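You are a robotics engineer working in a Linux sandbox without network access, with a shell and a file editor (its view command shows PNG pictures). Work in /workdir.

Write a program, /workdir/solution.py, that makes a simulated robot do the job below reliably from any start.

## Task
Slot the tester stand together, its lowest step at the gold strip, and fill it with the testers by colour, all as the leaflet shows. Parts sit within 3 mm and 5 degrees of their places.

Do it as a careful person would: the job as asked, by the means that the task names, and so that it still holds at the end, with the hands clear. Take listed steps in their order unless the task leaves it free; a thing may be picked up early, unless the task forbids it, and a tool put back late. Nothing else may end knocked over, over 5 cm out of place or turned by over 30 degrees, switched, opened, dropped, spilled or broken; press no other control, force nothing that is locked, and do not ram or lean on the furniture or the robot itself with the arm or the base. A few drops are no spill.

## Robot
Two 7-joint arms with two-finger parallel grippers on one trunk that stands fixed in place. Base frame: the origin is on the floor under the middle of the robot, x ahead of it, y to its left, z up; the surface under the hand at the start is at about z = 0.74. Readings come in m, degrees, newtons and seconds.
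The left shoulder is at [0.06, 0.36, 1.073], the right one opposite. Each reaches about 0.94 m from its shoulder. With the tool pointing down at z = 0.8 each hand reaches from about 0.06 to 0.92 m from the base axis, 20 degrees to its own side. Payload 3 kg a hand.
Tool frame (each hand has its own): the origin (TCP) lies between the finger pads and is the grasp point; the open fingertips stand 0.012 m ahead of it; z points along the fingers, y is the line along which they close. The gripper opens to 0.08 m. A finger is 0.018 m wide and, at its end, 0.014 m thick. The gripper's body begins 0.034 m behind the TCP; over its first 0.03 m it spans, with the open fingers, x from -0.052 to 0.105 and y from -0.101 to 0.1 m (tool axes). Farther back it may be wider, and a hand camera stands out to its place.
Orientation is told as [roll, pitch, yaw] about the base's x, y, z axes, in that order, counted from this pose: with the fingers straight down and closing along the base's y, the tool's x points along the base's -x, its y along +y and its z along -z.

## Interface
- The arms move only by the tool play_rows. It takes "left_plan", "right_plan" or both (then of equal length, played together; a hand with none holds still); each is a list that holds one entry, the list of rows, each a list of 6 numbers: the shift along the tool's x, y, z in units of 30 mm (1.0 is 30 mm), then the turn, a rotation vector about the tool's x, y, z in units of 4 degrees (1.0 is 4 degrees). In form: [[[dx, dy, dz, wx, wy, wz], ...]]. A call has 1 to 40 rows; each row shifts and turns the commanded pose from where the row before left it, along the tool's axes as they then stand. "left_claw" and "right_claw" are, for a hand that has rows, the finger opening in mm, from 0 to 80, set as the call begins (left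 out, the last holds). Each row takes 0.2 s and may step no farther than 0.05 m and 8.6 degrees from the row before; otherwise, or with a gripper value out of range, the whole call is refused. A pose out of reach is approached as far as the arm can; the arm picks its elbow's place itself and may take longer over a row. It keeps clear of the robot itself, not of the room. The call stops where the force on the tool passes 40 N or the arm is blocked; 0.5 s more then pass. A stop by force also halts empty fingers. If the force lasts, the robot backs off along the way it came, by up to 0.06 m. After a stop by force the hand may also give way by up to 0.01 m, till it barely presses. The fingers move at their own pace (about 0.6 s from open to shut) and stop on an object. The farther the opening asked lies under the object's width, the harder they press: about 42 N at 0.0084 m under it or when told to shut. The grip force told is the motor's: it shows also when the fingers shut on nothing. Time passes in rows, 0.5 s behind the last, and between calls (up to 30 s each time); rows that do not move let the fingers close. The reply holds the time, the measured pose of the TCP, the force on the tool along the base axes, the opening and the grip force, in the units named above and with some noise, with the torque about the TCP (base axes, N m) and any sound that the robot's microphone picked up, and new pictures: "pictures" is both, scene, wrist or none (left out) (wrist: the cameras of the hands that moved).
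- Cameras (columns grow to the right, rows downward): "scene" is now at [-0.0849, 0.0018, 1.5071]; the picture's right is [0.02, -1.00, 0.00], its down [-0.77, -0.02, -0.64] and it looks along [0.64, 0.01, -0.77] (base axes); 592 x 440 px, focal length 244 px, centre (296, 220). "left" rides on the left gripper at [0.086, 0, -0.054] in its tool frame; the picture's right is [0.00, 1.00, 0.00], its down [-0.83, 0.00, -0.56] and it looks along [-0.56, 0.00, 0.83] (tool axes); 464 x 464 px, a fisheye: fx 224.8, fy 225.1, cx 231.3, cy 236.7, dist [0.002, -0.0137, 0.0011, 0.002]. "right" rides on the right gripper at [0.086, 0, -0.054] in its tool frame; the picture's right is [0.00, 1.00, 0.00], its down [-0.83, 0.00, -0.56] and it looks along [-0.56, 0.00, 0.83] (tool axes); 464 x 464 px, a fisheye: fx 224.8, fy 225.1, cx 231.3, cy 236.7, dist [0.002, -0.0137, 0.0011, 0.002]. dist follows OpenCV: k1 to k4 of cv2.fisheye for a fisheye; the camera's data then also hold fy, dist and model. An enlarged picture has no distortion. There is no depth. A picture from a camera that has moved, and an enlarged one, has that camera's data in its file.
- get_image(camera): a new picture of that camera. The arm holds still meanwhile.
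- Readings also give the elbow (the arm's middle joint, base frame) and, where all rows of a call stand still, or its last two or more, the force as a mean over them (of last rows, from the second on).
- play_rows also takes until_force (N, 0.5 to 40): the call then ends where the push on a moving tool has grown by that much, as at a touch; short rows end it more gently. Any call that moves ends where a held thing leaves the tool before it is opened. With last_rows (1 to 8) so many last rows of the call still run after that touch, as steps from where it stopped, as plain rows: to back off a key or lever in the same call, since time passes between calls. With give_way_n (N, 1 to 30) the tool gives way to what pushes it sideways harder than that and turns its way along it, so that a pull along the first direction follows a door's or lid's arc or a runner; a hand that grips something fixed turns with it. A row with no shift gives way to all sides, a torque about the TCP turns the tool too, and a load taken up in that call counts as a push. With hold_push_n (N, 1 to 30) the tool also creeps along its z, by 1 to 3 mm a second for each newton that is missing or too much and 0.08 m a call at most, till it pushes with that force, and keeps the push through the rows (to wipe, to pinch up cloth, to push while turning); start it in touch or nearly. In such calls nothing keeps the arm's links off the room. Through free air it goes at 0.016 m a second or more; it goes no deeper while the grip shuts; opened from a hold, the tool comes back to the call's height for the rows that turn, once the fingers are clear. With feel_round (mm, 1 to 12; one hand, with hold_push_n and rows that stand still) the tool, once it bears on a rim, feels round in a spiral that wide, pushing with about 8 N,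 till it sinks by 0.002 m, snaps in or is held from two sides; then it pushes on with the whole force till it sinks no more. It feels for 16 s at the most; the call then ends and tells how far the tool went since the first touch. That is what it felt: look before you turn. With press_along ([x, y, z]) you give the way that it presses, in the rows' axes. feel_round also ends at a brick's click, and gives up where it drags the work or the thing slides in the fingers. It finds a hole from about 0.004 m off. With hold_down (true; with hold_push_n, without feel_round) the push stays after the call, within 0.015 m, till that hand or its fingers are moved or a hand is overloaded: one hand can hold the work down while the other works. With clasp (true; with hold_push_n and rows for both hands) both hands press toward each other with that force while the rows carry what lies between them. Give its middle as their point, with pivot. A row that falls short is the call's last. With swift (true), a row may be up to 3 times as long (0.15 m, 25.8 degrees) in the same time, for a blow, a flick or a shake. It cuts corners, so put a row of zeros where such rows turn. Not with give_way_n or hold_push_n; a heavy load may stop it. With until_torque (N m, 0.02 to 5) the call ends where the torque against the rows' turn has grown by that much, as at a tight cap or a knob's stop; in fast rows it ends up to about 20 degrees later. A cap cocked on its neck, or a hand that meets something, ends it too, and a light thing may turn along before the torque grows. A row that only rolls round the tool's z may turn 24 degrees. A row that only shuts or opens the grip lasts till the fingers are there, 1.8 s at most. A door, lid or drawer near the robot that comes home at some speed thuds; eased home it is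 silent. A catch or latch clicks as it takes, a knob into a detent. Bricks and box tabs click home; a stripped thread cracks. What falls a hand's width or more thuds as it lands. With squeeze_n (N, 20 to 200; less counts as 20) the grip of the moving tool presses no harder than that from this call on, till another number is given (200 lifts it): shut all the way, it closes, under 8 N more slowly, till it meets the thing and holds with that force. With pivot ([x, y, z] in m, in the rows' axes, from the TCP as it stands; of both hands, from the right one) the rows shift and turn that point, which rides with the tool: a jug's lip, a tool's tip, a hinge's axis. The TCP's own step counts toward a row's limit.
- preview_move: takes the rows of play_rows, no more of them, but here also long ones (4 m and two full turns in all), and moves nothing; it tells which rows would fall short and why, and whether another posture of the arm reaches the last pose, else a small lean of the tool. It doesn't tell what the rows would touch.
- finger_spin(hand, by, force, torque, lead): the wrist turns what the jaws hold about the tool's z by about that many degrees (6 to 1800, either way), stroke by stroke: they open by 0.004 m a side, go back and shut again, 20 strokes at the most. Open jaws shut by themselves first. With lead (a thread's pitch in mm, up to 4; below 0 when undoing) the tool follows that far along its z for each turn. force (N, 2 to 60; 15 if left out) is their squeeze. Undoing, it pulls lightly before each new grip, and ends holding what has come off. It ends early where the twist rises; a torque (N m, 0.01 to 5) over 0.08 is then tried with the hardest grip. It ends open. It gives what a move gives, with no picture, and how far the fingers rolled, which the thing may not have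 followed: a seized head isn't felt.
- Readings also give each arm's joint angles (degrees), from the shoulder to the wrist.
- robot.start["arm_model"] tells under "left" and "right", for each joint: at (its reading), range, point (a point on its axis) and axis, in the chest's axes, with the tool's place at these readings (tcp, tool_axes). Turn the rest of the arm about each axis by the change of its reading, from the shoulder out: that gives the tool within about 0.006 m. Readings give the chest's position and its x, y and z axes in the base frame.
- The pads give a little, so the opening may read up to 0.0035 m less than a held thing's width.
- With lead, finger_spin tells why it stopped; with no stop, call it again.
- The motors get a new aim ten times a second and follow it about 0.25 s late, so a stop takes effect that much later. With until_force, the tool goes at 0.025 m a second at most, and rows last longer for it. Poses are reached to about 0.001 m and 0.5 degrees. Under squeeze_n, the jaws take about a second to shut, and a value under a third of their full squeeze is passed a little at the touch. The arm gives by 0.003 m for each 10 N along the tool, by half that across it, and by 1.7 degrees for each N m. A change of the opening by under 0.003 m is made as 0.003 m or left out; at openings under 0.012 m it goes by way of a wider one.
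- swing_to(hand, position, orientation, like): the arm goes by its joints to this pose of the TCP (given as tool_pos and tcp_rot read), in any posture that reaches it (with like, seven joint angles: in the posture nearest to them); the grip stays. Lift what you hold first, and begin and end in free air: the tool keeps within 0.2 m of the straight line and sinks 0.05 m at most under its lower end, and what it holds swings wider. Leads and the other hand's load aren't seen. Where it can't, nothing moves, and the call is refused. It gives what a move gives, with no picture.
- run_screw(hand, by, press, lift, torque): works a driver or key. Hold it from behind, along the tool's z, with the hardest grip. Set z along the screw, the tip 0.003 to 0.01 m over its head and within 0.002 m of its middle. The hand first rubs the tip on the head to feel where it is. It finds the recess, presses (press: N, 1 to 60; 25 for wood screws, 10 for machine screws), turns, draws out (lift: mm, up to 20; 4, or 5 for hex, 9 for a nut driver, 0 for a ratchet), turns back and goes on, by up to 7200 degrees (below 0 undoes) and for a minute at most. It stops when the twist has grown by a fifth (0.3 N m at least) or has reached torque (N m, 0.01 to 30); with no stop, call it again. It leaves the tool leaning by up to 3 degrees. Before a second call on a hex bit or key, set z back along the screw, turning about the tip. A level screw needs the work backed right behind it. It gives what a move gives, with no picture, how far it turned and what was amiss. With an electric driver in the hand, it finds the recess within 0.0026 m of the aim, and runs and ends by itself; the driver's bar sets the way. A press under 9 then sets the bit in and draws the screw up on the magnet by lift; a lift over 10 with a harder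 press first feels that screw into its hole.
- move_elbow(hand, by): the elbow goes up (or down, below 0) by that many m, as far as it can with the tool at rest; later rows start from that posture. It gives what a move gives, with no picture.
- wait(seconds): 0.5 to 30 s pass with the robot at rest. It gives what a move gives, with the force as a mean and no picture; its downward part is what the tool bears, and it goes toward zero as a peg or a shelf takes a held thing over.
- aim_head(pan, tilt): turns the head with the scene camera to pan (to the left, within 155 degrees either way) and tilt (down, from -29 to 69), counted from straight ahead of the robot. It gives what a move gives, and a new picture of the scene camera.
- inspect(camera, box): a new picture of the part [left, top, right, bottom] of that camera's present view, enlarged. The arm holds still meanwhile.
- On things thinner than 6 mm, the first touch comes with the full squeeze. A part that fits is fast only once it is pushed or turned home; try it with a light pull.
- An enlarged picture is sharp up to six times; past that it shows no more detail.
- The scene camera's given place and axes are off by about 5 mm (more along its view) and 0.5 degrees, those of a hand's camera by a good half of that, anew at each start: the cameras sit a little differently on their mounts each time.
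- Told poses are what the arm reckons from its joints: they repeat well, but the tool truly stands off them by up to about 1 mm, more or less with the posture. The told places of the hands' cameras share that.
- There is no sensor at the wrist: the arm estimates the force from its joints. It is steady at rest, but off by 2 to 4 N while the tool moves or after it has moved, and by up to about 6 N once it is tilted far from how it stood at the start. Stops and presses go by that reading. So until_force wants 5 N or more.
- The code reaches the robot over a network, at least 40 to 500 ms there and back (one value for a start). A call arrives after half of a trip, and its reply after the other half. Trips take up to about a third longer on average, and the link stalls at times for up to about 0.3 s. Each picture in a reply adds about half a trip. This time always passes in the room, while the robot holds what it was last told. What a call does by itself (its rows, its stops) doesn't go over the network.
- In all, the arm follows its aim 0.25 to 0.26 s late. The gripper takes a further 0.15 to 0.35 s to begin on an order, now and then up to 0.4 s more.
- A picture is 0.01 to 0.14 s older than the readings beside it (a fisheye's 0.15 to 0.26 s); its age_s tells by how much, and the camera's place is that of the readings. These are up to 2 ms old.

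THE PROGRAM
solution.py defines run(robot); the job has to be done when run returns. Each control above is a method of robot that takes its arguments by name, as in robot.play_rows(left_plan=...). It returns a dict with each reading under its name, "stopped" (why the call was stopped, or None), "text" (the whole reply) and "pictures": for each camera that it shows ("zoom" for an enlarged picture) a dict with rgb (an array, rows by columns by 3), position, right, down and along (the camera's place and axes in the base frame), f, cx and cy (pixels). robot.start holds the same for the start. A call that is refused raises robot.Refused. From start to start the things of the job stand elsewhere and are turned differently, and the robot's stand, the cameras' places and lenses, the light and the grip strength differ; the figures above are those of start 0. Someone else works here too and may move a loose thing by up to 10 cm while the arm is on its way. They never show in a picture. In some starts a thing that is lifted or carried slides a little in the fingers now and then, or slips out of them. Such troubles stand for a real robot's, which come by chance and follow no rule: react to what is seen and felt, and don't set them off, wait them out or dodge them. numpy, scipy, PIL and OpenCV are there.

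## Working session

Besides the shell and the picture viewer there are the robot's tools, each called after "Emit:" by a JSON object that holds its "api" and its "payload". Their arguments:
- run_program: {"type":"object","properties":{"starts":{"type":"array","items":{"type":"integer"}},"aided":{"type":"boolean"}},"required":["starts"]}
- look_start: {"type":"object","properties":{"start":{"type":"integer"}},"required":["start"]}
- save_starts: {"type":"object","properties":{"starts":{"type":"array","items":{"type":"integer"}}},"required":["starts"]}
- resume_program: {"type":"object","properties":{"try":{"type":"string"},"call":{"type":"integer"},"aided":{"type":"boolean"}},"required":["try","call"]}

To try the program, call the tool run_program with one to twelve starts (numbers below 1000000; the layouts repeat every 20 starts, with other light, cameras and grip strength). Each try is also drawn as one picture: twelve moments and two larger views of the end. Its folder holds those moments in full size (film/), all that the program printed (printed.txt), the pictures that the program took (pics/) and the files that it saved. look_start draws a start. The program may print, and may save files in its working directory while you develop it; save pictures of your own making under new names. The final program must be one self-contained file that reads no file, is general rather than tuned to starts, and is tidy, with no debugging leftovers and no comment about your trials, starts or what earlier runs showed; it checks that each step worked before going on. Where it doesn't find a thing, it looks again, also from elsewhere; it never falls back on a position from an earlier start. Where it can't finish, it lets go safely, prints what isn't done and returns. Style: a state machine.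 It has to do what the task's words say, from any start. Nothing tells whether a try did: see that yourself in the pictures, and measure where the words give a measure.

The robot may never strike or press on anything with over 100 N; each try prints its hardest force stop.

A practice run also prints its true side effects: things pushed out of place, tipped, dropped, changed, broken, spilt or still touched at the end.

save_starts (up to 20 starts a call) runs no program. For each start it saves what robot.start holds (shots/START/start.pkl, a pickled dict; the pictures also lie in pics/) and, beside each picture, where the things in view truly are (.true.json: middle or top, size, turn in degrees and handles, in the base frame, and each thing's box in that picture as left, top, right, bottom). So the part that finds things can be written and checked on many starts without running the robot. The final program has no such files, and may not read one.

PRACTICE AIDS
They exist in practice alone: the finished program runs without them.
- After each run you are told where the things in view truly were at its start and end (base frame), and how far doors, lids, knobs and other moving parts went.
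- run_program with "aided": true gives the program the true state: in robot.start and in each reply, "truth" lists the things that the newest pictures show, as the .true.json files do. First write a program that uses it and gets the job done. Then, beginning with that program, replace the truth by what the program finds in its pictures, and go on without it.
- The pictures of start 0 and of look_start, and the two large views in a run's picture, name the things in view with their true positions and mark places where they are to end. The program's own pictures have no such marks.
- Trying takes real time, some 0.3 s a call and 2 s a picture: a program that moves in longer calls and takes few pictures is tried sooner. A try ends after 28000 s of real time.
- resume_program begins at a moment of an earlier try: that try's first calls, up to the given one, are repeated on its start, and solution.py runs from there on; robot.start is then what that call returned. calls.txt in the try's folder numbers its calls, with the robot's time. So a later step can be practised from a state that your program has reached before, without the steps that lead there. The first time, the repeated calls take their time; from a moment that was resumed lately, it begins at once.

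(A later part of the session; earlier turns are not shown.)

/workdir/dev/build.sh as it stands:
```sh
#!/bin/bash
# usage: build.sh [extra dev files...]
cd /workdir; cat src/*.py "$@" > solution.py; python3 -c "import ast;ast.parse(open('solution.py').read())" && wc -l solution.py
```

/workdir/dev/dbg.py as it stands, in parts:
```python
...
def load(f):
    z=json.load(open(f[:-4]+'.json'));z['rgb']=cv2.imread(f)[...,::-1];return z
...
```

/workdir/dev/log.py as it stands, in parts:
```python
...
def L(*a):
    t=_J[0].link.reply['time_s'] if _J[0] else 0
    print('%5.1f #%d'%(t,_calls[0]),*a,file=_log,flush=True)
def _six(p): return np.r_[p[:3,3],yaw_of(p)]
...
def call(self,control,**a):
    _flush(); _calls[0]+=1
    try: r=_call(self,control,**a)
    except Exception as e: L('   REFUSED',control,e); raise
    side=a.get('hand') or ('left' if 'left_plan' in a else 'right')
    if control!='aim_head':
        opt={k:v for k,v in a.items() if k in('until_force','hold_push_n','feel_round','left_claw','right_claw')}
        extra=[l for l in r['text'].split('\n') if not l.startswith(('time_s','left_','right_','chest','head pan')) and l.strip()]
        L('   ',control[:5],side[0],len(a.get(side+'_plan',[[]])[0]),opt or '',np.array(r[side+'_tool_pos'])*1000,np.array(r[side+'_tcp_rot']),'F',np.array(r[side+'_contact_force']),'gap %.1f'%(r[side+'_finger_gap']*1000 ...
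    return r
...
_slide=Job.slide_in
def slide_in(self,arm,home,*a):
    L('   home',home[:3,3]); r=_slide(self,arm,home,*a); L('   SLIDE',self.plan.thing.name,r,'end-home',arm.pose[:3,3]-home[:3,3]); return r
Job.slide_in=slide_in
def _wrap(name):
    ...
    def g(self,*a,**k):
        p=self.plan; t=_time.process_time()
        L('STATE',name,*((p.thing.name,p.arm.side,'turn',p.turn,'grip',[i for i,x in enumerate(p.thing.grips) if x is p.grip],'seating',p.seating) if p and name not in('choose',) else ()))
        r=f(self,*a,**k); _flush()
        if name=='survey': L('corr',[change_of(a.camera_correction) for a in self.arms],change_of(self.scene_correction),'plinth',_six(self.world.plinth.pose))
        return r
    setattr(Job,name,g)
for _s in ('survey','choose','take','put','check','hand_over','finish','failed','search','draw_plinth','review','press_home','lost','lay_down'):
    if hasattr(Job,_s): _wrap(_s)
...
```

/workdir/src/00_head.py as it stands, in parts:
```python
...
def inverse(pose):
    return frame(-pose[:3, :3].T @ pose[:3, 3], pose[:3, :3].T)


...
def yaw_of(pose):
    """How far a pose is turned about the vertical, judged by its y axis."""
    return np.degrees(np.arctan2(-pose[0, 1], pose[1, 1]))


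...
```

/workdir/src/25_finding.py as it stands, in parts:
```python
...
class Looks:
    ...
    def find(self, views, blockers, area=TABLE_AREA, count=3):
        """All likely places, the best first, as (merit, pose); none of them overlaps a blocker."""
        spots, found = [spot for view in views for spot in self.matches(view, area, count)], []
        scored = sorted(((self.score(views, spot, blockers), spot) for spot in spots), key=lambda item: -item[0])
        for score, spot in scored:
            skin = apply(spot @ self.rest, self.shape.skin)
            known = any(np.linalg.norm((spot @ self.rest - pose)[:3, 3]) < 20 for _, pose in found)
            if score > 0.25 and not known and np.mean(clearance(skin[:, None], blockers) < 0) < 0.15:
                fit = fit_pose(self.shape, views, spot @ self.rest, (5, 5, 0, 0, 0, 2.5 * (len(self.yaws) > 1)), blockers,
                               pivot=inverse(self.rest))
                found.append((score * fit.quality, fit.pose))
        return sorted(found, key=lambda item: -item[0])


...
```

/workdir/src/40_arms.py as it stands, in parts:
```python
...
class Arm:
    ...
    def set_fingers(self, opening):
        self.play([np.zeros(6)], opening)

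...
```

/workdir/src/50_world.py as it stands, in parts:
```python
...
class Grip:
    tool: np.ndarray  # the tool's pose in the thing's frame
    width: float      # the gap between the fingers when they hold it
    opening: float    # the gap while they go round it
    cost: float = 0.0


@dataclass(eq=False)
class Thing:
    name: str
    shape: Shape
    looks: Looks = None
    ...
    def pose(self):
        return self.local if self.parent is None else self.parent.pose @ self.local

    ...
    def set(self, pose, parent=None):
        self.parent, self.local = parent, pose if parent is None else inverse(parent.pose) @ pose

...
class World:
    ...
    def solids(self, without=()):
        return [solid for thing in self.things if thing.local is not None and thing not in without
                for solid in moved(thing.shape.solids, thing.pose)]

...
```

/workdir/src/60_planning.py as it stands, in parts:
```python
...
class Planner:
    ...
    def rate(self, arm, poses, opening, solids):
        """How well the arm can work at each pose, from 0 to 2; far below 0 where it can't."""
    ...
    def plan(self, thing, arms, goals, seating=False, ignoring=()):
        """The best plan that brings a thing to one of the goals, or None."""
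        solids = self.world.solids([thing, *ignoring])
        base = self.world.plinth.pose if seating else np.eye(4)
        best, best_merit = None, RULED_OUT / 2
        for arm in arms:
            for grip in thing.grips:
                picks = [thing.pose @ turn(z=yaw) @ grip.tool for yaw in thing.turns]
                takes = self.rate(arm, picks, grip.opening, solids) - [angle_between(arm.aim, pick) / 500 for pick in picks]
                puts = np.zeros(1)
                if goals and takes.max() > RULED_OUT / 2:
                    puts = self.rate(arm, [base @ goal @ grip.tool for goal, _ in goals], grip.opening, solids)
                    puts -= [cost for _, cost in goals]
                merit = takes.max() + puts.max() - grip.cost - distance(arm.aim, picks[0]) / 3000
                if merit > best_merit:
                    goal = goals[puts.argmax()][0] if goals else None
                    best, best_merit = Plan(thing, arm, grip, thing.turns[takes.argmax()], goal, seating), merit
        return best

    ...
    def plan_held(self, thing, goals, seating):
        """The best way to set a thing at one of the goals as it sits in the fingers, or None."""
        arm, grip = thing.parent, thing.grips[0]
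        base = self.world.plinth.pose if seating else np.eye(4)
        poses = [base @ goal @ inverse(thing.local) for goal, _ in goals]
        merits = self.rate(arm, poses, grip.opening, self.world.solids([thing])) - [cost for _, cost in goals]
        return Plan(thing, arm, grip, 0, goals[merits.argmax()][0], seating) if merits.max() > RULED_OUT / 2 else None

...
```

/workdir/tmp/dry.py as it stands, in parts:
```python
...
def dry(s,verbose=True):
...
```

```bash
            except (Stopped, self.link.robot.Refused):
                state = self.recover

    # -- States -------------------------------------------------------------------------------------

    def survey(self):
        """Find the things from the head, and set all three cameras right against the plinth."""
        world = self.world
        scene = self.scene_views()
        for thing in (world.plinth, world.rack, world.leaflet):
            world.find(thing, scene)
        if world.plinth.local is None and not self.look_for([world.plinth]):
            return self.finish
        for arm in self.arms:
            views = [self.look_at(arm, world.plinth.pose[:3, 3], yaw, 200) for yaw in (-40, 40, 120)]
            self.park(arm)
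            world.plinth.set(world.measure(world.plinth, views, 8).pose)
            arm.camera_correction = self.calibrate(views, (2.5, 2.5, 2.5, 0.4, 0.4, 0.4), 2.0)
        self.scene_correction = self.calibrate(scene, (5, 5, 7, 0.5, 0.5, 0.5), 0.0)
        world.table = table_outline(scene)
        for thing in world.things[1:]:
            world.find(thing, scene)
        self.look_for(world.missing(), from_head=False)
        self.workplace = self.planner.workplace()
        return self.choose

    def choose(self):
        """Plan the next step."""
        world, planner = self.world, self.planner
        waiting = world.waiting()
        self.steps += 1
        if not waiting:
            return self.finish
        thing, sign = waiting[0], world.sign
        if thing.failures >= MOST_FAILURES or self.steps > MOST_STEPS:
            return self.finish
        free = [arm for arm in self.arms if not world.children(arm)]
        for held in waiting:
            if held.parent in self.arms and (held is thing or held is not sign):
                return self.choose_for_held(held, held is thing and self.workplace is None)
        if thing.local is None:
            return self.search
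        if self.workplace is not None:
            way = planner.plinth_way(self.workplace)
            blockers = self.testers_near(way, 12)
            return self.set_aside(blockers[0], free, way) if blockers else self.draw_plinth
        if thing is world.brace and sign.parent is world.rack:
            self.plan = planner.plan(sign, free, [])
            return self.take if self.plan else self.failed(thing)
        self.plan = planner.plan_seating(thing, free)
        if self.plan:
            return self.take
        others = [tester for tester in world.loose_testers() if tester is not thing]
        self.plan = planner.plan_seating(thing, self.arms, others)
        if self.plan and self.plan.arm not in free:
            return self.hand_over
        if self.plan:
            space = planner.hand_space(self.plan)
            return self.set_aside(self.testers_near(space, LEAST_GAP + 1)[0], free, space)
        thing.failures += 1
        if not thing.is_round or max(planner.seating_room(thing, arm, [world.plinth.pose])[0] for arm in free) < LEAST_ROOM:
            self.workplace = planner.workplace()
            return self.choose
        return self.set_aside(thing, free)

    def choose_for_held(self, thing, seating):
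        """Plan where a thing that is in the fingers goes."""
        planner = self.planner
        self.plan = planner.plan_held(thing, planner.seat_goals(thing), True) if seating else None
        if not self.plan and thing is self.world.sign:
            thing.failures += 1
            return self.hand_over
        self.plan = self.plan or planner.plan_held(thing, planner.spare_goals(thing), False)
        return self.put if self.plan else self.finish

    def set_aside(self, thing, arms, keep_clear=()):
        """Plan to stand a tester elsewhere on the table: out of the way, or within the other arm's reach."""
        self.plan = self.planner.plan(thing, arms, self.planner.spare_goals(thing, keep_clear))
        return self.take if self.plan else self.failed(self.world.waiting()[0])

    def failed(self, thing):
        thing.failures += 1
        return self.choose

    def search(self):
        """Look all over the table for the next thing."""
        thing = self.world.waiting()[0]
        if not self.look_for([thing]):
            thing.failures += MOST_FAILURES // 2
        return self.choose

    def draw_plinth(self):
        """Draw the plinth over the table with the fingertips, to where all its seats are in reach."""
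        world = self.world
        drag = self.planner.plan_drag(self.workplace, [arm for arm in self.arms if not world.children(arm)])
        if not drag:
            self.workplace = None
            return self.choose
        arm, touch = drag
        on_plinth = inverse(world.plinth.pose) @ touch
        self.park(self.other(arm))
        self.travel(arm, raised(touch, 110))
        view = arm.look(raised(touch, 110), opening=80)
        if world.track_around(self.workplace[:3, 3], view, world.plinth) and distance(world.plinth.pose @ on_plinth, touch) < 10:
            touch, way = world.plinth.pose @ on_plinth, shift(*(self.workplace - world.plinth.pose)[:3, 3])
            arm.glide(raised(touch, 15), step=25)
            arm.glide(raised(touch, -5), until_force=8)
            arm.press(DRAG_PUSH)
            arm.glide(way @ arm.aim, step=8, hold_push_n=DRAG_PUSH)
            world.plinth.set(shift(*(arm.pose - touch)[:2, 3]) @ world.plinth.pose)
            arm.glide(raised(arm.aim, 20), step=10)
            world.track(world.plinth, arm.look(raised(arm.aim, 100)))
        self.workplace = self.planner.workplace()
        return self.choose

    def take(self):
        """Look at the thing from close above, grip it and lift it."""
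        world, plan = self.world, self.plan
        arm, thing = plan.arm, plan.thing
        self.park(self.other(arm))
        hover = self.hover_over(plan)
        self.travel(arm, hover)
        view = arm.look(hover, opening=plan.grip.opening)
        if not world.track_around(hover[:3, 3], view, thing.parent or thing):
            if thing.parent is None:
                thing.forget()
            return self.failed(thing)
        if distance(self.hover_over(plan), hover) > 15 or not self.planner.is_clear(plan) or not self.grasp(plan):
            return self.failed(thing)
        arm.glide(raised(arm.aim, 25), step=10)
        return self.put if plan.goal is not None else self.choose

    def hand_over(self):
        """Pass the sign to the other hand."""
        sign = self.world.sign
        giver, taker = sign.parent, self.other(sign.parent)
        meeting = shift(470, 0, 960) @ turn(z=90 if giver is self.right else -90)
        self.park(taker)
        self.travel(giver, meeting @ inverse(sign.local))
        self.measure_hold(giver, giver.look(meeting @ inverse(sign.local)))
        plan = Plan(sign, taker, sign.grips[0], 180)
        hover = self.hover_over(plan)
        self.travel(taker, hover @ shift(z=-60))
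        view = taker.look(hover, opening=plan.grip.opening)
        hand = moved(fingers(giver.gap) + PALM, giver.pose)
        sign.set(fit_pose(SIGN, [view], sign.pose, (2, 2, 1.5, 0.3, 0.5, 0.5), hand).pose, giver)
        leaver = taker
        if self.grasp(plan):
            giver.set_fingers(plan.grip.opening + 10)
            leaver = giver
        leaver.glide(leaver.aim @ shift(z=-100))
        self.park(leaver)
        return self.choose if leaver is giver else self.failed(sign)

    def put(self):
        """Carry the thing over its goal, line it up by the camera, slide it down and let go."""
        world, plan = self.world, self.plan
        arm, thing = plan.arm, plan.thing
        self.park(self.other(arm))
        goal = expected = world.plinth.pose @ plan.goal if plan.seating else plan.goal
        self.travel(arm, raised(goal, thing.depth + 40) @ inverse(thing.local))
        for stage in range(2):
            low = raised(goal, thing.depth + 14) @ inverse(thing.local)
            view = arm.look(*[raised(low, arm.aim[2, 3] - low[2, 3]), low][:2 * stage], step=30)
            if not self.measure_hold(arm, view):
                return self.failed(thing)
            goal = self.measure_goal(plan, view)
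            if goal is None or distance(goal, expected) > 12:
                return self.failed(thing)
        if not self.slide_in(plan, goal):
            arm.glide(raised(arm.aim, thing.depth + 20), step=10)
            return self.failed(thing)
        arm.set_fingers(plan.grip.opening)
        thing.set(world.plinth.pose @ plan.goal if plan.seating else goal, world.plinth if plan.seating else None)
        return self.check

    def check(self):
        """Back away and see whether the thing stands where it should."""
        world, plan = self.world, self.plan
        arm, thing = plan.arm, plan.thing
        view = arm.look(raised(arm.aim, 55), step=20)
        if plan.seating:
            world.track(world.plinth, view)
            fit_pose(thing.shape, [view], thing.pose, (2, 2, 3, 1, 1, 1), world.solids([thing]))
        return self.choose

    def recover(self):
        """After a stop or a refusal: see what the hands still hold, and start the step anew."""
        self.steps += 5
        for arm in self.arms:
            arm.aim = arm.pose
            for thing in self.world.children(arm):
                if arm.gap < 2:
                    thing.forget()
        if self.steps > MOST_STEPS + 20:
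            return self.report
        return self.survey if self.world.table is None and self.steps < MOST_STEPS else self.choose

    def finish(self):
        """Take the hands away."""
        for arm in self.arms:
            self.park(arm)
        return self.report

    def report(self):
        undone = [thing.name for thing in self.world.waiting()]
        print("Not done: " + ", ".join(undone) if undone else "The stand is built and filled.")

    # -- Moves --------------------------------------------------------------------------------------

    def other(self, arm):
        return self.right if arm is self.left else self.left

    def testers_near(self, points, gap):
        return [tester for tester in self.world.loose_testers()
                if clearance(points, moved(tester.shape.solids, tester.pose)) < gap]

    def travel(self, arm, goal):
        """Rise, and swing over to a pose at or above the goal."""
        if distance(arm.aim, goal) > 3 or angle_between(arm.aim, goal) > 2:
            start, swings = self.planner.route(arm, goal)
            if distance(start, arm.aim) > 1:
                arm.glide(start)
            for pose, joints in swings:
                arm.swing(pose, joints)

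    def park(self, arm):
        side = 1 if arm is self.left else -1
        if distance(arm.aim, shift(360, side * 600, 1130)) > 10:
            yaw = -side * 90 if self.world.children(arm) else 0
            self.travel(arm, tool_pose((360, side * 600, 1130), yaw, 20 * bool(yaw)))

    def hover_over(self, plan):
        """The pose over the grip at which the fingertips are well above the thing and any tester."""
        top = max(apply(plan.thing.pose, plan.thing.shape.skin)[:, 2].max() - 40 * (plan.thing.shape is CHEEK), TABLE_Z + 90)
        return raised(plan.pick, top + 30 - plan.pick[2, 3])

    def grasp(self, plan):
        """Go down from the hover and shut the fingers; tells whether they hold the thing."""
        arm, grip, hover = plan.arm, plan.grip, self.hover_over(plan)
        arm.glide(hover, raised(plan.pick, min(36, hover[2, 3] - plan.pick[2, 3])), step=25)
        arm.glide(plan.pick, until_force=10)
        if distance(arm.pose, plan.pick) < 4:
            arm.set_fingers(0)
            if abs(arm.gap + 0.8 - grip.width) < 2.5:
                plan.thing.set(plan.thing.pose @ turn(z=plan.turn), arm)
                return True
            arm.set_fingers(grip.opening)
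        arm.glide(hover)
        return False

    def slide_in(self, plan, goal):
        """Lower the held thing to its goal; tells whether it got there."""
        arm, thing = plan.arm, plan.thing
        aside = goal[:3, :3] @ inverse(thing.local)[:3, :2] @ RETRY_SHIFTS[thing.failures % len(RETRY_SHIFTS)]
        way = [*(thing.entry or [shift(z=thing.depth + 6)]), shift(z=-2.5)]
        way = [shift(*aside[:2]) @ goal @ pose @ inverse(thing.local) for pose in way]
        arm.glide(way[0], rest=1)
        arm.glide(*way[1:], until_force=9)
        if thing.is_round and arm.pose[2, 3] - way[-1][2, 3] > 6:
            arm.press(10, feel_round=3)
        if not plan.seating:
            return arm.pose[2, 3] - way[-1][2, 3] < 8
        view = arm.look()
        if not self.measure_hold(arm, view):
            return False
        goal = self.measure_goal(plan, view)
        return goal is not None and thing.miss(thing.pose, goal) < 3.5

    # -- Looks --------------------------------------------------------------------------------------

    def scene_views(self):
        """Enlarged pictures of the table's left and right half, with the arms out of the way."""
        for arm in self.arms:
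            self.park(arm)
        self.link.call("aim_head", pan=0, tilt=50)
        halves = [np.array([(200, y, TABLE_Z) for y in ys] + [(950, y, 900) for y in ys]) for ys in ((-20, 580), (-580, 20))]
        return [View(self.link.close_up(half), self.scene_correction) for half in halves]

    def look_at(self, arm, point, yaw, height):
        self.park(self.other(arm))
        self.travel(arm, self.planner.viewpoint(arm, point, yaw, height))
        return arm.look()

    def look_for(self, things, from_head=True):
        """Look from the head and then from place after place, till the things are found; tells whether they are."""
        for spot in [None] * from_head + list(SEARCH_SPOTS):
            if all(thing.local is not None for thing in things):
                break
            if spot is None:
                views = self.scene_views()
            else:
                arm = self.left if spot[1] > 0 else self.right
                views = [self.look_at(self.other(arm) if self.world.children(arm) else arm, spot, 0, 270)]
            for thing in self.world.missing():
                self.world.find(thing, views)
        return all(thing.local is not None for thing in things)

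    def calibrate(self, views, prior, play):
        """Correct the views' camera, and the plinth's pose by about play; gives the correction."""
        plinth = self.world.plinth
        change, _, _ = fit_edges(PLINTH, views, lambda c, view: inverse(view.told @ nudge(c[:6])) @ plinth.pose @ nudge(c[6:]),
                                 (*prior, play, play, play / 3, 0, 0, play / 4), self.world.solids([plinth]))
        plinth.set(plinth.pose @ nudge(change[6:] * (1, 1, 0, 0, 0, 1)))
        for view in views:
            view.pose = view.told @ nudge(change[:6])
        return nudge(change[:6])

    def measure_hold(self, arm, view):
        """Measure how the thing sits in the fingers; tells whether it is there."""
        thing, = self.world.children(arm)
        if arm.gap < 2:
            thing.forget()
            return False
        still = fit_pose(thing.shape, [view], thing.pose, (1.2, 1, 1.2, 0.4, 0.5, 0.4), pivot=inverse(thing.local))
        slid = fit_pose(thing.shape, [view], thing.pose, (5, 1, 5, 0.6, 6, 0.6), pivot=inverse(thing.local))
        fit = slid if slid.quality > still.quality + 0.08 else still
        thing.set(fit.pose, arm)
        return fit.quality > 0.3

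    def measure_goal(self, plan, view):
        """The pose in which the thing is to be set down; None if the picture doesn't show the stand."""
        world = self.world
        if not plan.seating:
            return plan.goal
        if not world.track(world.plinth, view):
            return None
        fit = world.fit_group(plan.thing.supports, world.plinth, [view], (1.2, 1.2, 1.2, 0, 0, 0.3), jumps=1)
        return (fit.pose if fit.quality > 0.4 else world.plinth.pose) @ plan.goal


def run(robot):
    Job(robot).run()
EOF
cat > tmp/dry.py <<'EOF'
# plan-level dry run on the 20 layouts
exec(open('/workdir/dev/dbg.py').read())
import time
np.set_printoptions(precision=0,suppress=True,linewidth=200)
class R:
    class Refused(Exception): pass
def dry(s,verbose=True):
    r=R(); r.start=pickle.load(open(f'/workdir/shots/{s}/start.pkl','rb'))
    J=Job(r); W=J.world; T=truth(s)
    W.plinth.set(T['plinth']); W.plinth.local[2,3]=766
    rk=T['cheek1']@shift(y=-75); rk[2,3]=760; W.rack.set(rk)
    for part,(_,slot) in zip([*W.cheeks,W.brace,W.sign],RACK_SLOTS): part.parent,part.local=W.rack,slot
    sc=[View(r.start['pictures']['scene'])]
    W.table=table_outline(sc)
    W.shelves[0].set(T['pshelf']); W.shelves[1].set(T['bshelf'])
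    for t in W.testers:
        n=t.name.split()[0]
        if n in T: t.set(shift(*T[n][:3,3]))
    W.find(W.leaflet,sc)
    for t in W.missing():
        if not W.find(t,sc):
            if t.is_round:
                for y in (-480,480,-540,540,-400,400):
                    if clearance(np.array([[450.,y,770]]),W.solids())>45: t.set(shift(450,y,740)); break
            elif t is not W.leaflet: t.set(shift(y=-82 if T['bshelf'][1,3]<T['pshelf'][1,3] else 82)@T['bshelf'])
    t0=time.time(); J.workplace=J.planner.workplace(); out=['%d plinth %s %.0f'%(s,W.plinth.pose[:2,3],yaw_of(W.plinth.pose)),'table x0 %.0f'%W.table[:,0,0].min(),'wp %s %.1fs'%(None if J.workplace is None else J.workplace[:2,3],time.time()-t0)]
    held={}
    for k in range(60):
        st=J.choose(); n=st.__name__; p=J.plan
        if n in('take','put'):
            if p.goal is None: p.thing.parent=p.arm; p.thing.local=inverse(p.grip.tool); p.arm.link.reply=dict(p.arm.link.reply,**{p.arm.side+'_tool_pos':[.36,.6*(1 if p.arm.side=='left' else -1),1.13]}); out.append('hold'+p.arm.side[0])
            elif p.seating: p.thing.parent,p.thing.local=W.plinth,p.goal; gi=[i for i,g in enumerate(p.thing.grips) if g is p.grip][0]; out.append(p.thing.name[:3]+p.arm.side[0].upper()+(str(gi) if gi else ''))
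            else: p.thing.set(p.goal); out.append('ASIDE(%s%s%s)'%(p.thing.name[:3],p.arm.side[0].upper(),p.goal[:2,3]))
        elif n=='hand_over':
            a=J.other(W.sign.parent); W.sign.parent=a; a.link.reply=dict(a.link.reply,**{a.side+'_tool_pos':[.36,.6*(1 if a.side=='left' else -1),1.13]}); out.append('HO')
        elif n=='draw_plinth':
            d=J.planner.plan_drag(J.workplace,J.arms); out.append('DRAG(%s)'%(d and (d[0].side,d[1][:2,3]),)); W.plinth.set(J.workplace); J.workplace=None
        elif n=='choose': out.append('?')
        else: out.append(n+str([t.name for t in W.waiting()][:1])); break
    print(' '.join(out),'%.0fs'%(time.time()-t0),flush=True)
for s in map(int,sys.argv[1:]): dry(s)
EOF
dev/build.sh dev/log.py && (python3 tmp/dry.py 0 1 2 3 4 5 6 7 8 9 > tmp/d1.txt 2>&1 & python3 tmp/dry.py 10 11 12 13 14 15 16 17 18 19 > tmp/d2.txt 2>&1; wait; cat tmp/d1.txt tmp/d2.txt)
```

```text
1657 solution.py
0 plinth [588. -25.] -7 table x0 282 wp None 1.3s lefR rigR holdr HO croR HO potL1 ? ? ? ? ? ? ? ? finish['middle shelf'] 7s
1 plinth [722. 112.] -92 table x0 374 wp [662.  92.] 2.1s ASIDE(whiR[445. 100.]) DRAG(('left', array([722., 112.]))) lefL rigR holdr HO croR HO potL midL topL heaR pinL1 purL teaL blaL broL redL oraR bluR whiR ASIDE(yelR[445. 250.]) ASIDE(yelR[445. 250.]) ASIDE(yelR[445. 250.]) ASIDE(yelR[445. 250.]) ASIDE(yelR[445. 250.]) ASIDE(yelR[445. 250.]) ASIDE(yelR[445. 250.]) ASIDE(yelR[445. 250.]) finish['yellow pot'] 42s
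2 plinth [591.  16.] -101 table x0 274 wp None 1.2s lefR rigR holdr croL1 potL1 ? ? ? ? ? ? ? ? finish['middle shelf'] 7s
3 plinth [606.  54.] 82 table x0 282 wp None 1.2s lefR rigL holdl croR HO potL ? ? ? ? ? ? ? ? finish['middle shelf'] 7s
4 plinth [592. -71.] -86 table x0 282 wp None 1.0s lefR rigR holdr HO croR potR midR1 HO topL heaR pinL1 purL teaR blaR broR redL1 oraL bluR whiL ASIDE(yelR[345. 150.]) ASIDE(yelR[345. 150.]) ASIDE(yelR[345. 150.]) ASIDE(yelR[345. 150.]) ASIDE(yelR[345. 150.]) ASIDE(yelR[345. 150.]) ASIDE(yelR[345. 150.]) ASIDE(yelR[345. 150.]) finish['yellow pot'] 36s
5 plinth [597.   9.] -97 table x0 282 wp None 1.1s lefR rigR holdr HO croR HO potL midL topL heaR pinL1 purL teaR blaR broR redL oraR bluL whiL ASIDE(yelL[470. 350.]) ASIDE(yelR[470. 350.]) ASIDE(yelR[470. 350.]) ASIDE(yelR[470. 350.]) ASIDE(yelR[470. 350.]) ASIDE(yelR[470. 350.]) ASIDE(yelR[470. 350.]) ASIDE(yelR[470. 350.]) finish['yellow pot'] 22s
6 plinth [676. -70.] -176 table x0 270 wp [656. -50.] 2.2s DRAG(('left', array([676., -70.]))) lefL1 rigR2 holdr HO croR HO potL1 ? ? ? ? ? ? ? ? finish['middle shelf'] 8s
7 plinth [738.  64.] -105 table x0 426 wp [678.  44.] 2.0s DRAG(('left', array([738.,  64.]))) lefR1 rigR holdr HO croR HO potL ? ? ? ? ? ? ? ? finish['middle shelf'] 8s
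8 plinth [613. -32.] -84 table x0 270 wp None 1.0s lefR rigR holdr HO croR potR midR1 HO topL heaR pinR purR teaL blaR broR redR oraR bluL whiL ASIDE(yelR[395. 125.]) ASIDE(yelR[395. 125.]) ASIDE(yelR[395. 125.]) ASIDE(yelR[395. 125.]) ASIDE(yelR[395. 125.]) ASIDE(yelR[395. 125.]) ASIDE(yelR[395. 125.]) ASIDE(yelR[395. 125.]) finish['yellow pot'] 36s
9 plinth [808.  91.] -180 table x0 374 wp [728. 131.] 2.8s ASIDE(oraL[420. 125.]) DRAG(('left', array([778.,  91.]))) lefL rigL holdr croL1 potL1 midL topL heaR pinL1 purL ASIDE(teaR[420. -75.]) teaL blaL broL redL oraL bluL whiL ASIDE(yelL[495.   0.]) ASIDE(yelL[495.   0.]) ASIDE(yelL[495.   0.]) ASIDE(yelL[495.   0.]) ASIDE(yelL[495.   0.]) ASIDE(yelL[495.   0.]) ASIDE(yelL[495.   0.]) ASIDE(yelL[495.   0.]) finish['yellow pot'] 35s
10 plinth [689. -13.] 91 table x0 278 wp [609. -13.] 2.4s DRAG(('left', array([689., -13.]))) lefR rigR holdr HO croR HO potL1 midL topL heaR pinR1 purR teaL blaL broR redL oraR bluR whiR ASIDE(yelR[320. 275.]) ASIDE(yelR[320. 275.]) ASIDE(yelR[320. 275.]) ASIDE(yelR[320. 275.]) ASIDE(yelR[320. 275.]) ASIDE(yelR[320. 275.]) ASIDE(yelR[320. 275.]) ASIDE(yelR[320. 275.]) finish['yellow pot'] 28s
11 plinth [571.  74.] -91 table x0 266 wp None 1.1s lefR rigR holdl croR HO potL ? ? ? ? ? ? ? ? finish['middle shelf'] 7s
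12 plinth [711. -55.] -94 table x0 378 wp None 1.1s lefR rigR holdr HO croR HO potL midL topL1 heaR pinR1 purL teaL blaR broL redL oraR bluR whiL ASIDE(yelL[495.  25.]) ASIDE(yelL[495.  25.]) ASIDE(yelL[495.  25.]) ASIDE(yelL[495.  25.]) ASIDE(yelL[495.  25.]) ASIDE(yelL[495.  25.]) ASIDE(yelL[495.  25.]) ASIDE(yelL[495.  25.]) finish['yellow pot'] 36s
13 plinth [710. -75.] -81 table x0 378 wp [690. -75.] 2.1s DRAG(('right', array([710., -75.]))) lefR rigR holdr HO croR HO potL midL topL1 heaR pinL1 purL teaR blaR broR redR oraR bluR whiR ASIDE(yelR[470. 100.]) ASIDE(yelR[470. 100.]) ASIDE(yelR[470. 100.]) ASIDE(yelR[470. 100.]) ASIDE(yelR[470. 100.]) ASIDE(yelR[470. 100.]) ASIDE(yelR[470. 100.]) ASIDE(yelR[470. 100.]) finish['yellow pot'] 44s
14 plinth [649. -38.] -92 table x0 326 wp None 1.1s lefR rigR holdr HO croR potR HO midL topL heaR pinL1 purL teaR blaR broL redR oraR bluR whiL ASIDE(yelR[445.  75.]) ASIDE(yelR[445.  75.]) ASIDE(yelR[445.  75.]) ASIDE(yelR[445.  75.]) ASIDE(yelR[445.  75.]) ASIDE(yelR[445.  75.]) ASIDE(yelR[445.  75.]) ASIDE(yelR[445.  75.]) finish['yellow pot'] 35s
15 plinth [504. -80.] 2 table x0 182 wp None 1.0s lefR rigR holdr croL1 potL ? ? ? ? ? ? ? ? finish['middle shelf'] 6s
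16 plinth [768.  37.] -180 table x0 386 wp [688.  37.] 2.0s ASIDE(pinL[470.  75.]) ASIDE(purR[ 470. -100.]) DRAG(('left', array([768.,  37.]))) lefL rigL holdr croL1 potL midL topL heaR pinL1 purL teaL blaL broL redR oraL1 bluL ASIDE(whiR[445. -50.]) whiL ASIDE(yelL[495. 450.]) ASIDE(yelL[495. 450.]) ASIDE(yelL[495. 450.]) ASIDE(yelL[495. 450.]) ASIDE(yelL[495. 450.]) ASIDE(yelL[495. 450.]) ASIDE(yelL[495. 450.]) ASIDE(yelL[495. 450.]) finish['yellow pot'] 21s
17 plinth [503. -39.] -94 table x0 186 wp None 1.1s lefR rigR holdr HO croR potR ? ? ? ? ? ? ? ? finish['middle shelf'] 7s
18 plinth [611.  53.] -91 table x0 286 wp None 0.9s lefR rigR holdr croL potL ? ? ? ? ? ? ? ? finish['middle shelf'] 6s
19 plinth [615. -19.] -174 table x0 282 wp None 1.0s lefL1 rigR2 holdr HO croR HO potL1 midL topL heaR pinL1 purL teaL blaL broL redL oraL1 bluL whiL ASIDE(yelR[320.  50.]) ASIDE(yelR[320.  50.]) ASIDE(yelR[320.  50.]) ASIDE(yelR[320.  50.]) ASIDE(yelR[320.  50.]) ASIDE(yelR[320.  50.]) ASIDE(yelR[320.  50.]) ASIDE(yelR[320.  50.]) finish['yellow pot'] 34s
```

```bash
cd /workdir && python3 - <<'EOF'
def sub(path, old, new, count=1):
    s=open(path).read(); assert old in s, (path, old); open(path,'w').write(s.replace(old,new,count))
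sub('src/50_world.py','''    cost: float = 0.0

''','''    cost: float = 0.0

    @property
    def release(self):
        return self.width + 8

''')
sub('src/60_planning.py','''for goal, _ in goals], grip.opening, solids)''','''for goal, _ in goals], grip.release, solids)''')
sub('src/60_planning.py','''merits = self.rate(arm, poses, grip.opening, self.world.solids([thing])) - [cost''','''merits = self.rate(arm, poses, grip.release, self.world.solids([thing])) - [cost''')
sub('src/70_job.py','''        arm.set_fingers(plan.grip.opening)
        thing.set(world''','''        arm.set_fingers(plan.grip.release)
        thing.set(world''')
sub('tmp/dry.py','''    t0=time.time();''','''    if verbose: print([(t.name,t.pose[:2,3],round(yaw_of(t.pose))) for t in W.shelves+[W.leaflet] if t.local is not None])
    t0=time.time();''')
EOF
python3 tmp/dry.py 0 2 18 & python3 tmp/dry.py 3 7 17; wait; python3 -c "
import json
for s in (0,2,18):
    T=json.load(open(f'/workdir/shots/{s}/pics/000_scene.true.json'))['things']
    print([(t['what'][:12] if 'what' in t else t.get('name'),t['centre'],t['yaw']) for t in T if 'shelf' in str(t)])"
```

```text
[('pot shelf', array([561., 300.]), 3), ('middle shelf', array([566., 216.]), 0), ('top shelf', array([571., 219.]), 1), ('leaflet', array([746., 339.]), -1)]
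0 plinth [588. -25.] -7 table x0 282 wp None 1.3s lefR rigR holdr HO croR HO potL1 ? ? ? ? ? ? ? ? finish['middle shelf'] 7s
[('pot shelf', array([578., 356.]), -2), ('middle shelf', array([566., 257.]), -4), ('top shelf', array([570., 269.]), -3), ('leaflet', array([771., 413.]), 4)]
3 plinth [606.  54.] 82 table x0 282 wp None 1.2s lefR rigL holdl croR HO potL ? ? ? ? ? ? ? ? finish['middle shelf'] 8s
[('pot shelf', array([589., 322.]), -1), ('middle shelf', array([589., 222.]), 2), ('top shelf', array([586., 215.]), 2), ('leaflet', array([761., 298.]), -6)]
2 plinth [591.  16.] -101 table x0 274 wp None 1.2s lefR rigR holdr croL1 potL1 ? ? ? ? ? ? ? ? finish['middle shelf'] 7s
[('pot shelf', array([695., 359.]), 3), ('middle shelf', array([719., 279.]), -2), ('top shelf', array([722., 286.]), -1), ('leaflet', array([924., 446.]), 1)]
7 plinth [738.  64.] -105 table x0 426 wp [678.  44.] 2.2s DRAG(('left', array([738.,  64.]))) lefR1 rigR holdr HO croR HO potL ? ? ? ? ? ? ? ? finish['middle shelf'] 9s
[('pot shelf', array([603., 349.]), 2), ('middle shelf', array([613., 259.]), 0), ('top shelf', array([623., 263.]), 0), ('leaflet', array([784., 406.]), -2)]
18 plinth [611.  53.] -91 table x0 286 wp None 1.3s lefR rigR holdr croL potL ? ? ? ? ? ? ? ? finish['middle shelf'] 7s
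[('pot shelf', array([471., 265.]), 3), ('middle shelf', array([471., 184.]), 0), ('top shelf', array([472., 186.]), 0), ('leaflet', array([652., 278.]), -2)]
17 plinth [503. -39.] -94 table x0 186 wp None 1.2s lefR rigR holdr HO croR potR ? ? ? ? ? ? ? ? finish['middle shelf'] 7s
[('pot shelf', [0.561, 0.3, 0.746], 3.0), ('bottle shelf', [0.566, 0.216, 0.746], 0.0)]
[('pot shelf', [0.589, 0.322, 0.746], -1.0), ('bottle shelf', [0.589, 0.222, 0.746], 2.0)]
[('pot shelf', [0.603, 0.349, 0.746], 2.0), ('bottle shelf', [0.613, 0.259, 0.746], 0.0)]
```

```bash
cd /workdir && sed -i 's/np.mean(clearance(skin\[:, None\], blockers) < 0) < 0.15/np.mean(clearance(skin[:, None], blockers) < 1) < 0.15/' src/25_finding.py && sed -i 's/def dry(s,verbose=True)/def dry(s,verbose=False)/' tmp/dry.py && (python3 tmp/dry.py 0 1 2 3 4 5 6 7 8 9 > tmp/d1.txt 2>&1 & python3 tmp/dry.py 10 11 12 13 14 15 16 17 18 19 > tmp/d2.txt 2>&1; wait; cat tmp/d1.txt tmp/d2.txt | sed 's/table x0 [0-9]* //; s/array//g')
```

```text
0 plinth [588. -25.] -7 wp None 1.0s lefR rigR holdr HO croR HO potL1 midL topL heaR pinR purR teaR blaR1 broL redR oraR bluR2 whiR yelR greR1 finish[] 6s
1 plinth [722. 112.] -92 wp [662.  92.] 2.1s ASIDE(whiR[445. 100.]) DRAG(('left', ([722., 112.]))) lefL rigR holdr HO croR HO potL midL topL heaR pinL1 purL teaL blaL broL redL oraR bluR whiR yelR greL finish[] 10s
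2 plinth [591.  16.] -101 wp None 1.4s lefR rigR holdr croL1 potL1 midL topL heaR pinL1 purR teaL blaL broR redR oraL bluL whiR yelR greL finish[] 6s
3 plinth [606.  54.] 82 wp None 1.2s lefR rigL holdl croR HO potL midL1 topL heaR pinR purR teaR blaR broR redL oraL bluL whiL yelL greL finish[] 7s
4 plinth [592. -71.] -86 wp None 1.1s lefR rigR holdr HO croR potR midR1 HO topL heaR pinL1 purL teaR blaR broR redL1 oraL bluR whiL yelR greL finish[] 6s
5 plinth [597.   9.] -97 wp None 1.0s lefR rigR holdr HO croR HO potL midL topL heaR pinL1 purL teaR blaR broR redL oraR bluL whiL yelL greL finish[] 6s
6 plinth [676. -70.] -176 wp [656. -50.] 2.2s DRAG(('left', ([676., -70.]))) lefL1 rigR2 holdr HO croR HO potL1 midL topL heaR pinL1 purL teaL blaL broL redR oraL bluL whiL yelL greL finish[] 8s
7 plinth [738.  64.] -105 wp [698.  24.] 2.0s DRAG(('left', ([738.,  64.]))) lefR1 rigR holdr HO croR HO potL midL topL2 heaR pinL1 purR teaL blaL broL redL oraL bluR whiR yelL greR finish[] 8s
8 plinth [613. -32.] -84 wp None 1.1s lefR rigR holdr HO croR potR midR1 HO topL heaR pinR purR teaL blaR broR redR oraR bluL whiL yelR greL finish[] 6s
9 plinth [808.  91.] -180 wp [728. 131.] 2.7s ASIDE(oraL[420. 125.]) DRAG(('left', ([778.,  91.]))) lefL rigL holdr croL1 potL1 midL topL heaR pinL1 purL ASIDE(teaR[420. -75.]) teaL blaL broL redL oraL bluL whiL yelL greL finish[] 11s
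10 plinth [689. -13.] 91 wp [609. -13.] 2.5s DRAG(('left', ([689., -13.]))) lefR rigR holdr HO croR HO potL1 midL topL heaR pinR1 purR teaL blaL broR redL oraR bluR whiR yelR greL finish[] 9s
11 plinth [571.  74.] -91 wp None 1.1s lefR rigR holdl croR HO potL midL ? ? ? ? ? ? ? ? finish['top shelf'] 6s
12 plinth [711. -55.] -94 wp None 1.0s lefR rigR holdr HO croR HO potL midL topL1 heaR pinR1 purL teaL blaR broL redL oraR bluR whiL yelL greR finish[] 6s
13 plinth [710. -75.] -81 wp [690. -75.] 1.9s DRAG(('right', ([710., -75.]))) lefR rigR holdr HO croR HO potL midL topL1 heaR pinL1 purL teaR blaR broR redR oraR bluR whiR yelR greR finish[] 7s
14 plinth [649. -38.] -92 wp None 1.1s lefR rigR holdr HO croR potR HO midL topL heaR pinL1 purL teaR blaR broL redR oraR bluR whiL yelR greL finish[] 7s
15 plinth [504. -80.] 2 wp None 1.1s lefR rigR holdr croL1 potL midL topL heaR pinR purL1 teaR blaR broR redL oraR bluR whiL yelR greR finish[] 7s
16 plinth [768.  37.] -180 wp [688.  37.] 2.1s ASIDE(pinL[470.  75.]) ASIDE(purR[ 470. -100.]) DRAG(('left', ([768.,  37.]))) lefL rigL holdr croL1 potL midL topL heaR pinL1 purL teaL blaL broL redR oraL1 bluL ASIDE(whiR[445. -50.]) whiL yelL greL finish[] 15s
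17 plinth [503. -39.] -94 wp None 1.5s lefR rigR holdr HO croR potR midR1 HO topL heaR pinL1 purL1 teaL blaR broR redL oraR bluL whiL yelR greL finish[] 6s
18 plinth [611.  53.] -91 wp None 0.9s lefR rigR holdr croL potL midL topL heaR pinR1 purR teaR1 blaL broR redR oraR bluL whiL yelR greL finish[] 5s
19 plinth [615. -19.] -174 wp None 0.9s lefL1 rigR2 holdr HO croR HO potL1 midL topL heaR pinL1 purL1 teaL1 blaL broL redL oraL1 bluL whiL yelL greL finish[] 6s
```

```bash
cd /workdir && python3 - <<'EOF'
def sub(path, old, new, count=1):
    s=open(path).read(); assert old in s, (path, old); open(path,'w').write(s.replace(old,new,count))
sub('dev/log.py',"""if not l.startswith(('time_s','left_','right_','chest','head pan')) and l.strip()]""","""if not l.startswith(('time_s','left_','right_','chest','head pan','stopped in')) and l.strip() and 'joints allow' not in l]""")
sub('dev/log.py',"""r['stopped'] or '',' | '.join(extra)[:260])""","""('STOP '+r['stopped'].split('; the commanded')[0].split('): ')[-1][:90]) if r['stopped'] else '',' | '.join(extra)[:200])""")
sub('dev/log.py',"""def slide_in(self,arm,home,*a):
    L('   home',home[:3,3]); r=_slide(self,arm,home,*a); L('   SLIDE',self.plan.thing.name,r,'end-home',arm.pose[:3,3]-home[:3,3]); return r""","""def slide_in(self,plan,goal):
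    home=goal@inverse(plan.thing.local); _miss[0]=-1
    r=_slide(self,plan,goal); L('   SLIDE',plan.thing.name,plan.arm.side[0],r,'end-home',plan.arm.pose[:3,3]-home[:3,3],'miss %.1f'%_miss[0],'fails',plan.thing.failures); return r
_miss=[0]; _tmiss=Thing.miss
def miss(self,a,b): _miss[0]=_tmiss(self,a,b); return _miss[0]
Thing.miss=miss""")
sub('dev/log.py',"""for _s in ('survey',""","""for _s in ('recover','set_aside','look_for','report','survey',""")
sub('dev/log.py',"""if p and name not in('choose',) else ()))""","""if p and name in('take','put') else [getattr(x,'name','') for x in a[:1]]))""")
sub('dev/log.py',"""        if name=='survey': L(""","""        if name=='survey': L('workplace',None if self.workplace is None else _six(self.workplace)); L(""")
EOF
cat > dev/sum.sh <<'EOF'
#!/bin/bash
# summary of the logs of run NNN
for d in /workdir/runs/$1_*; do echo "== $(basename $d) $(tail -1 $d/log.txt | cut -c1-12)"; grep -E "${2:-SLIDE.*False|STATE (failed|recover|search|draw|set_aside)|REFUSED|Traceback|Error|False *(near)?$|heard|sound|thud}" $d/log.txt | cut -c1-${3:-170} | head -${4:-25}; done
EOF
chmod +x dev/sum.sh; dev/build.sh dev/log.py
```

```text
1665 solution.py
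```

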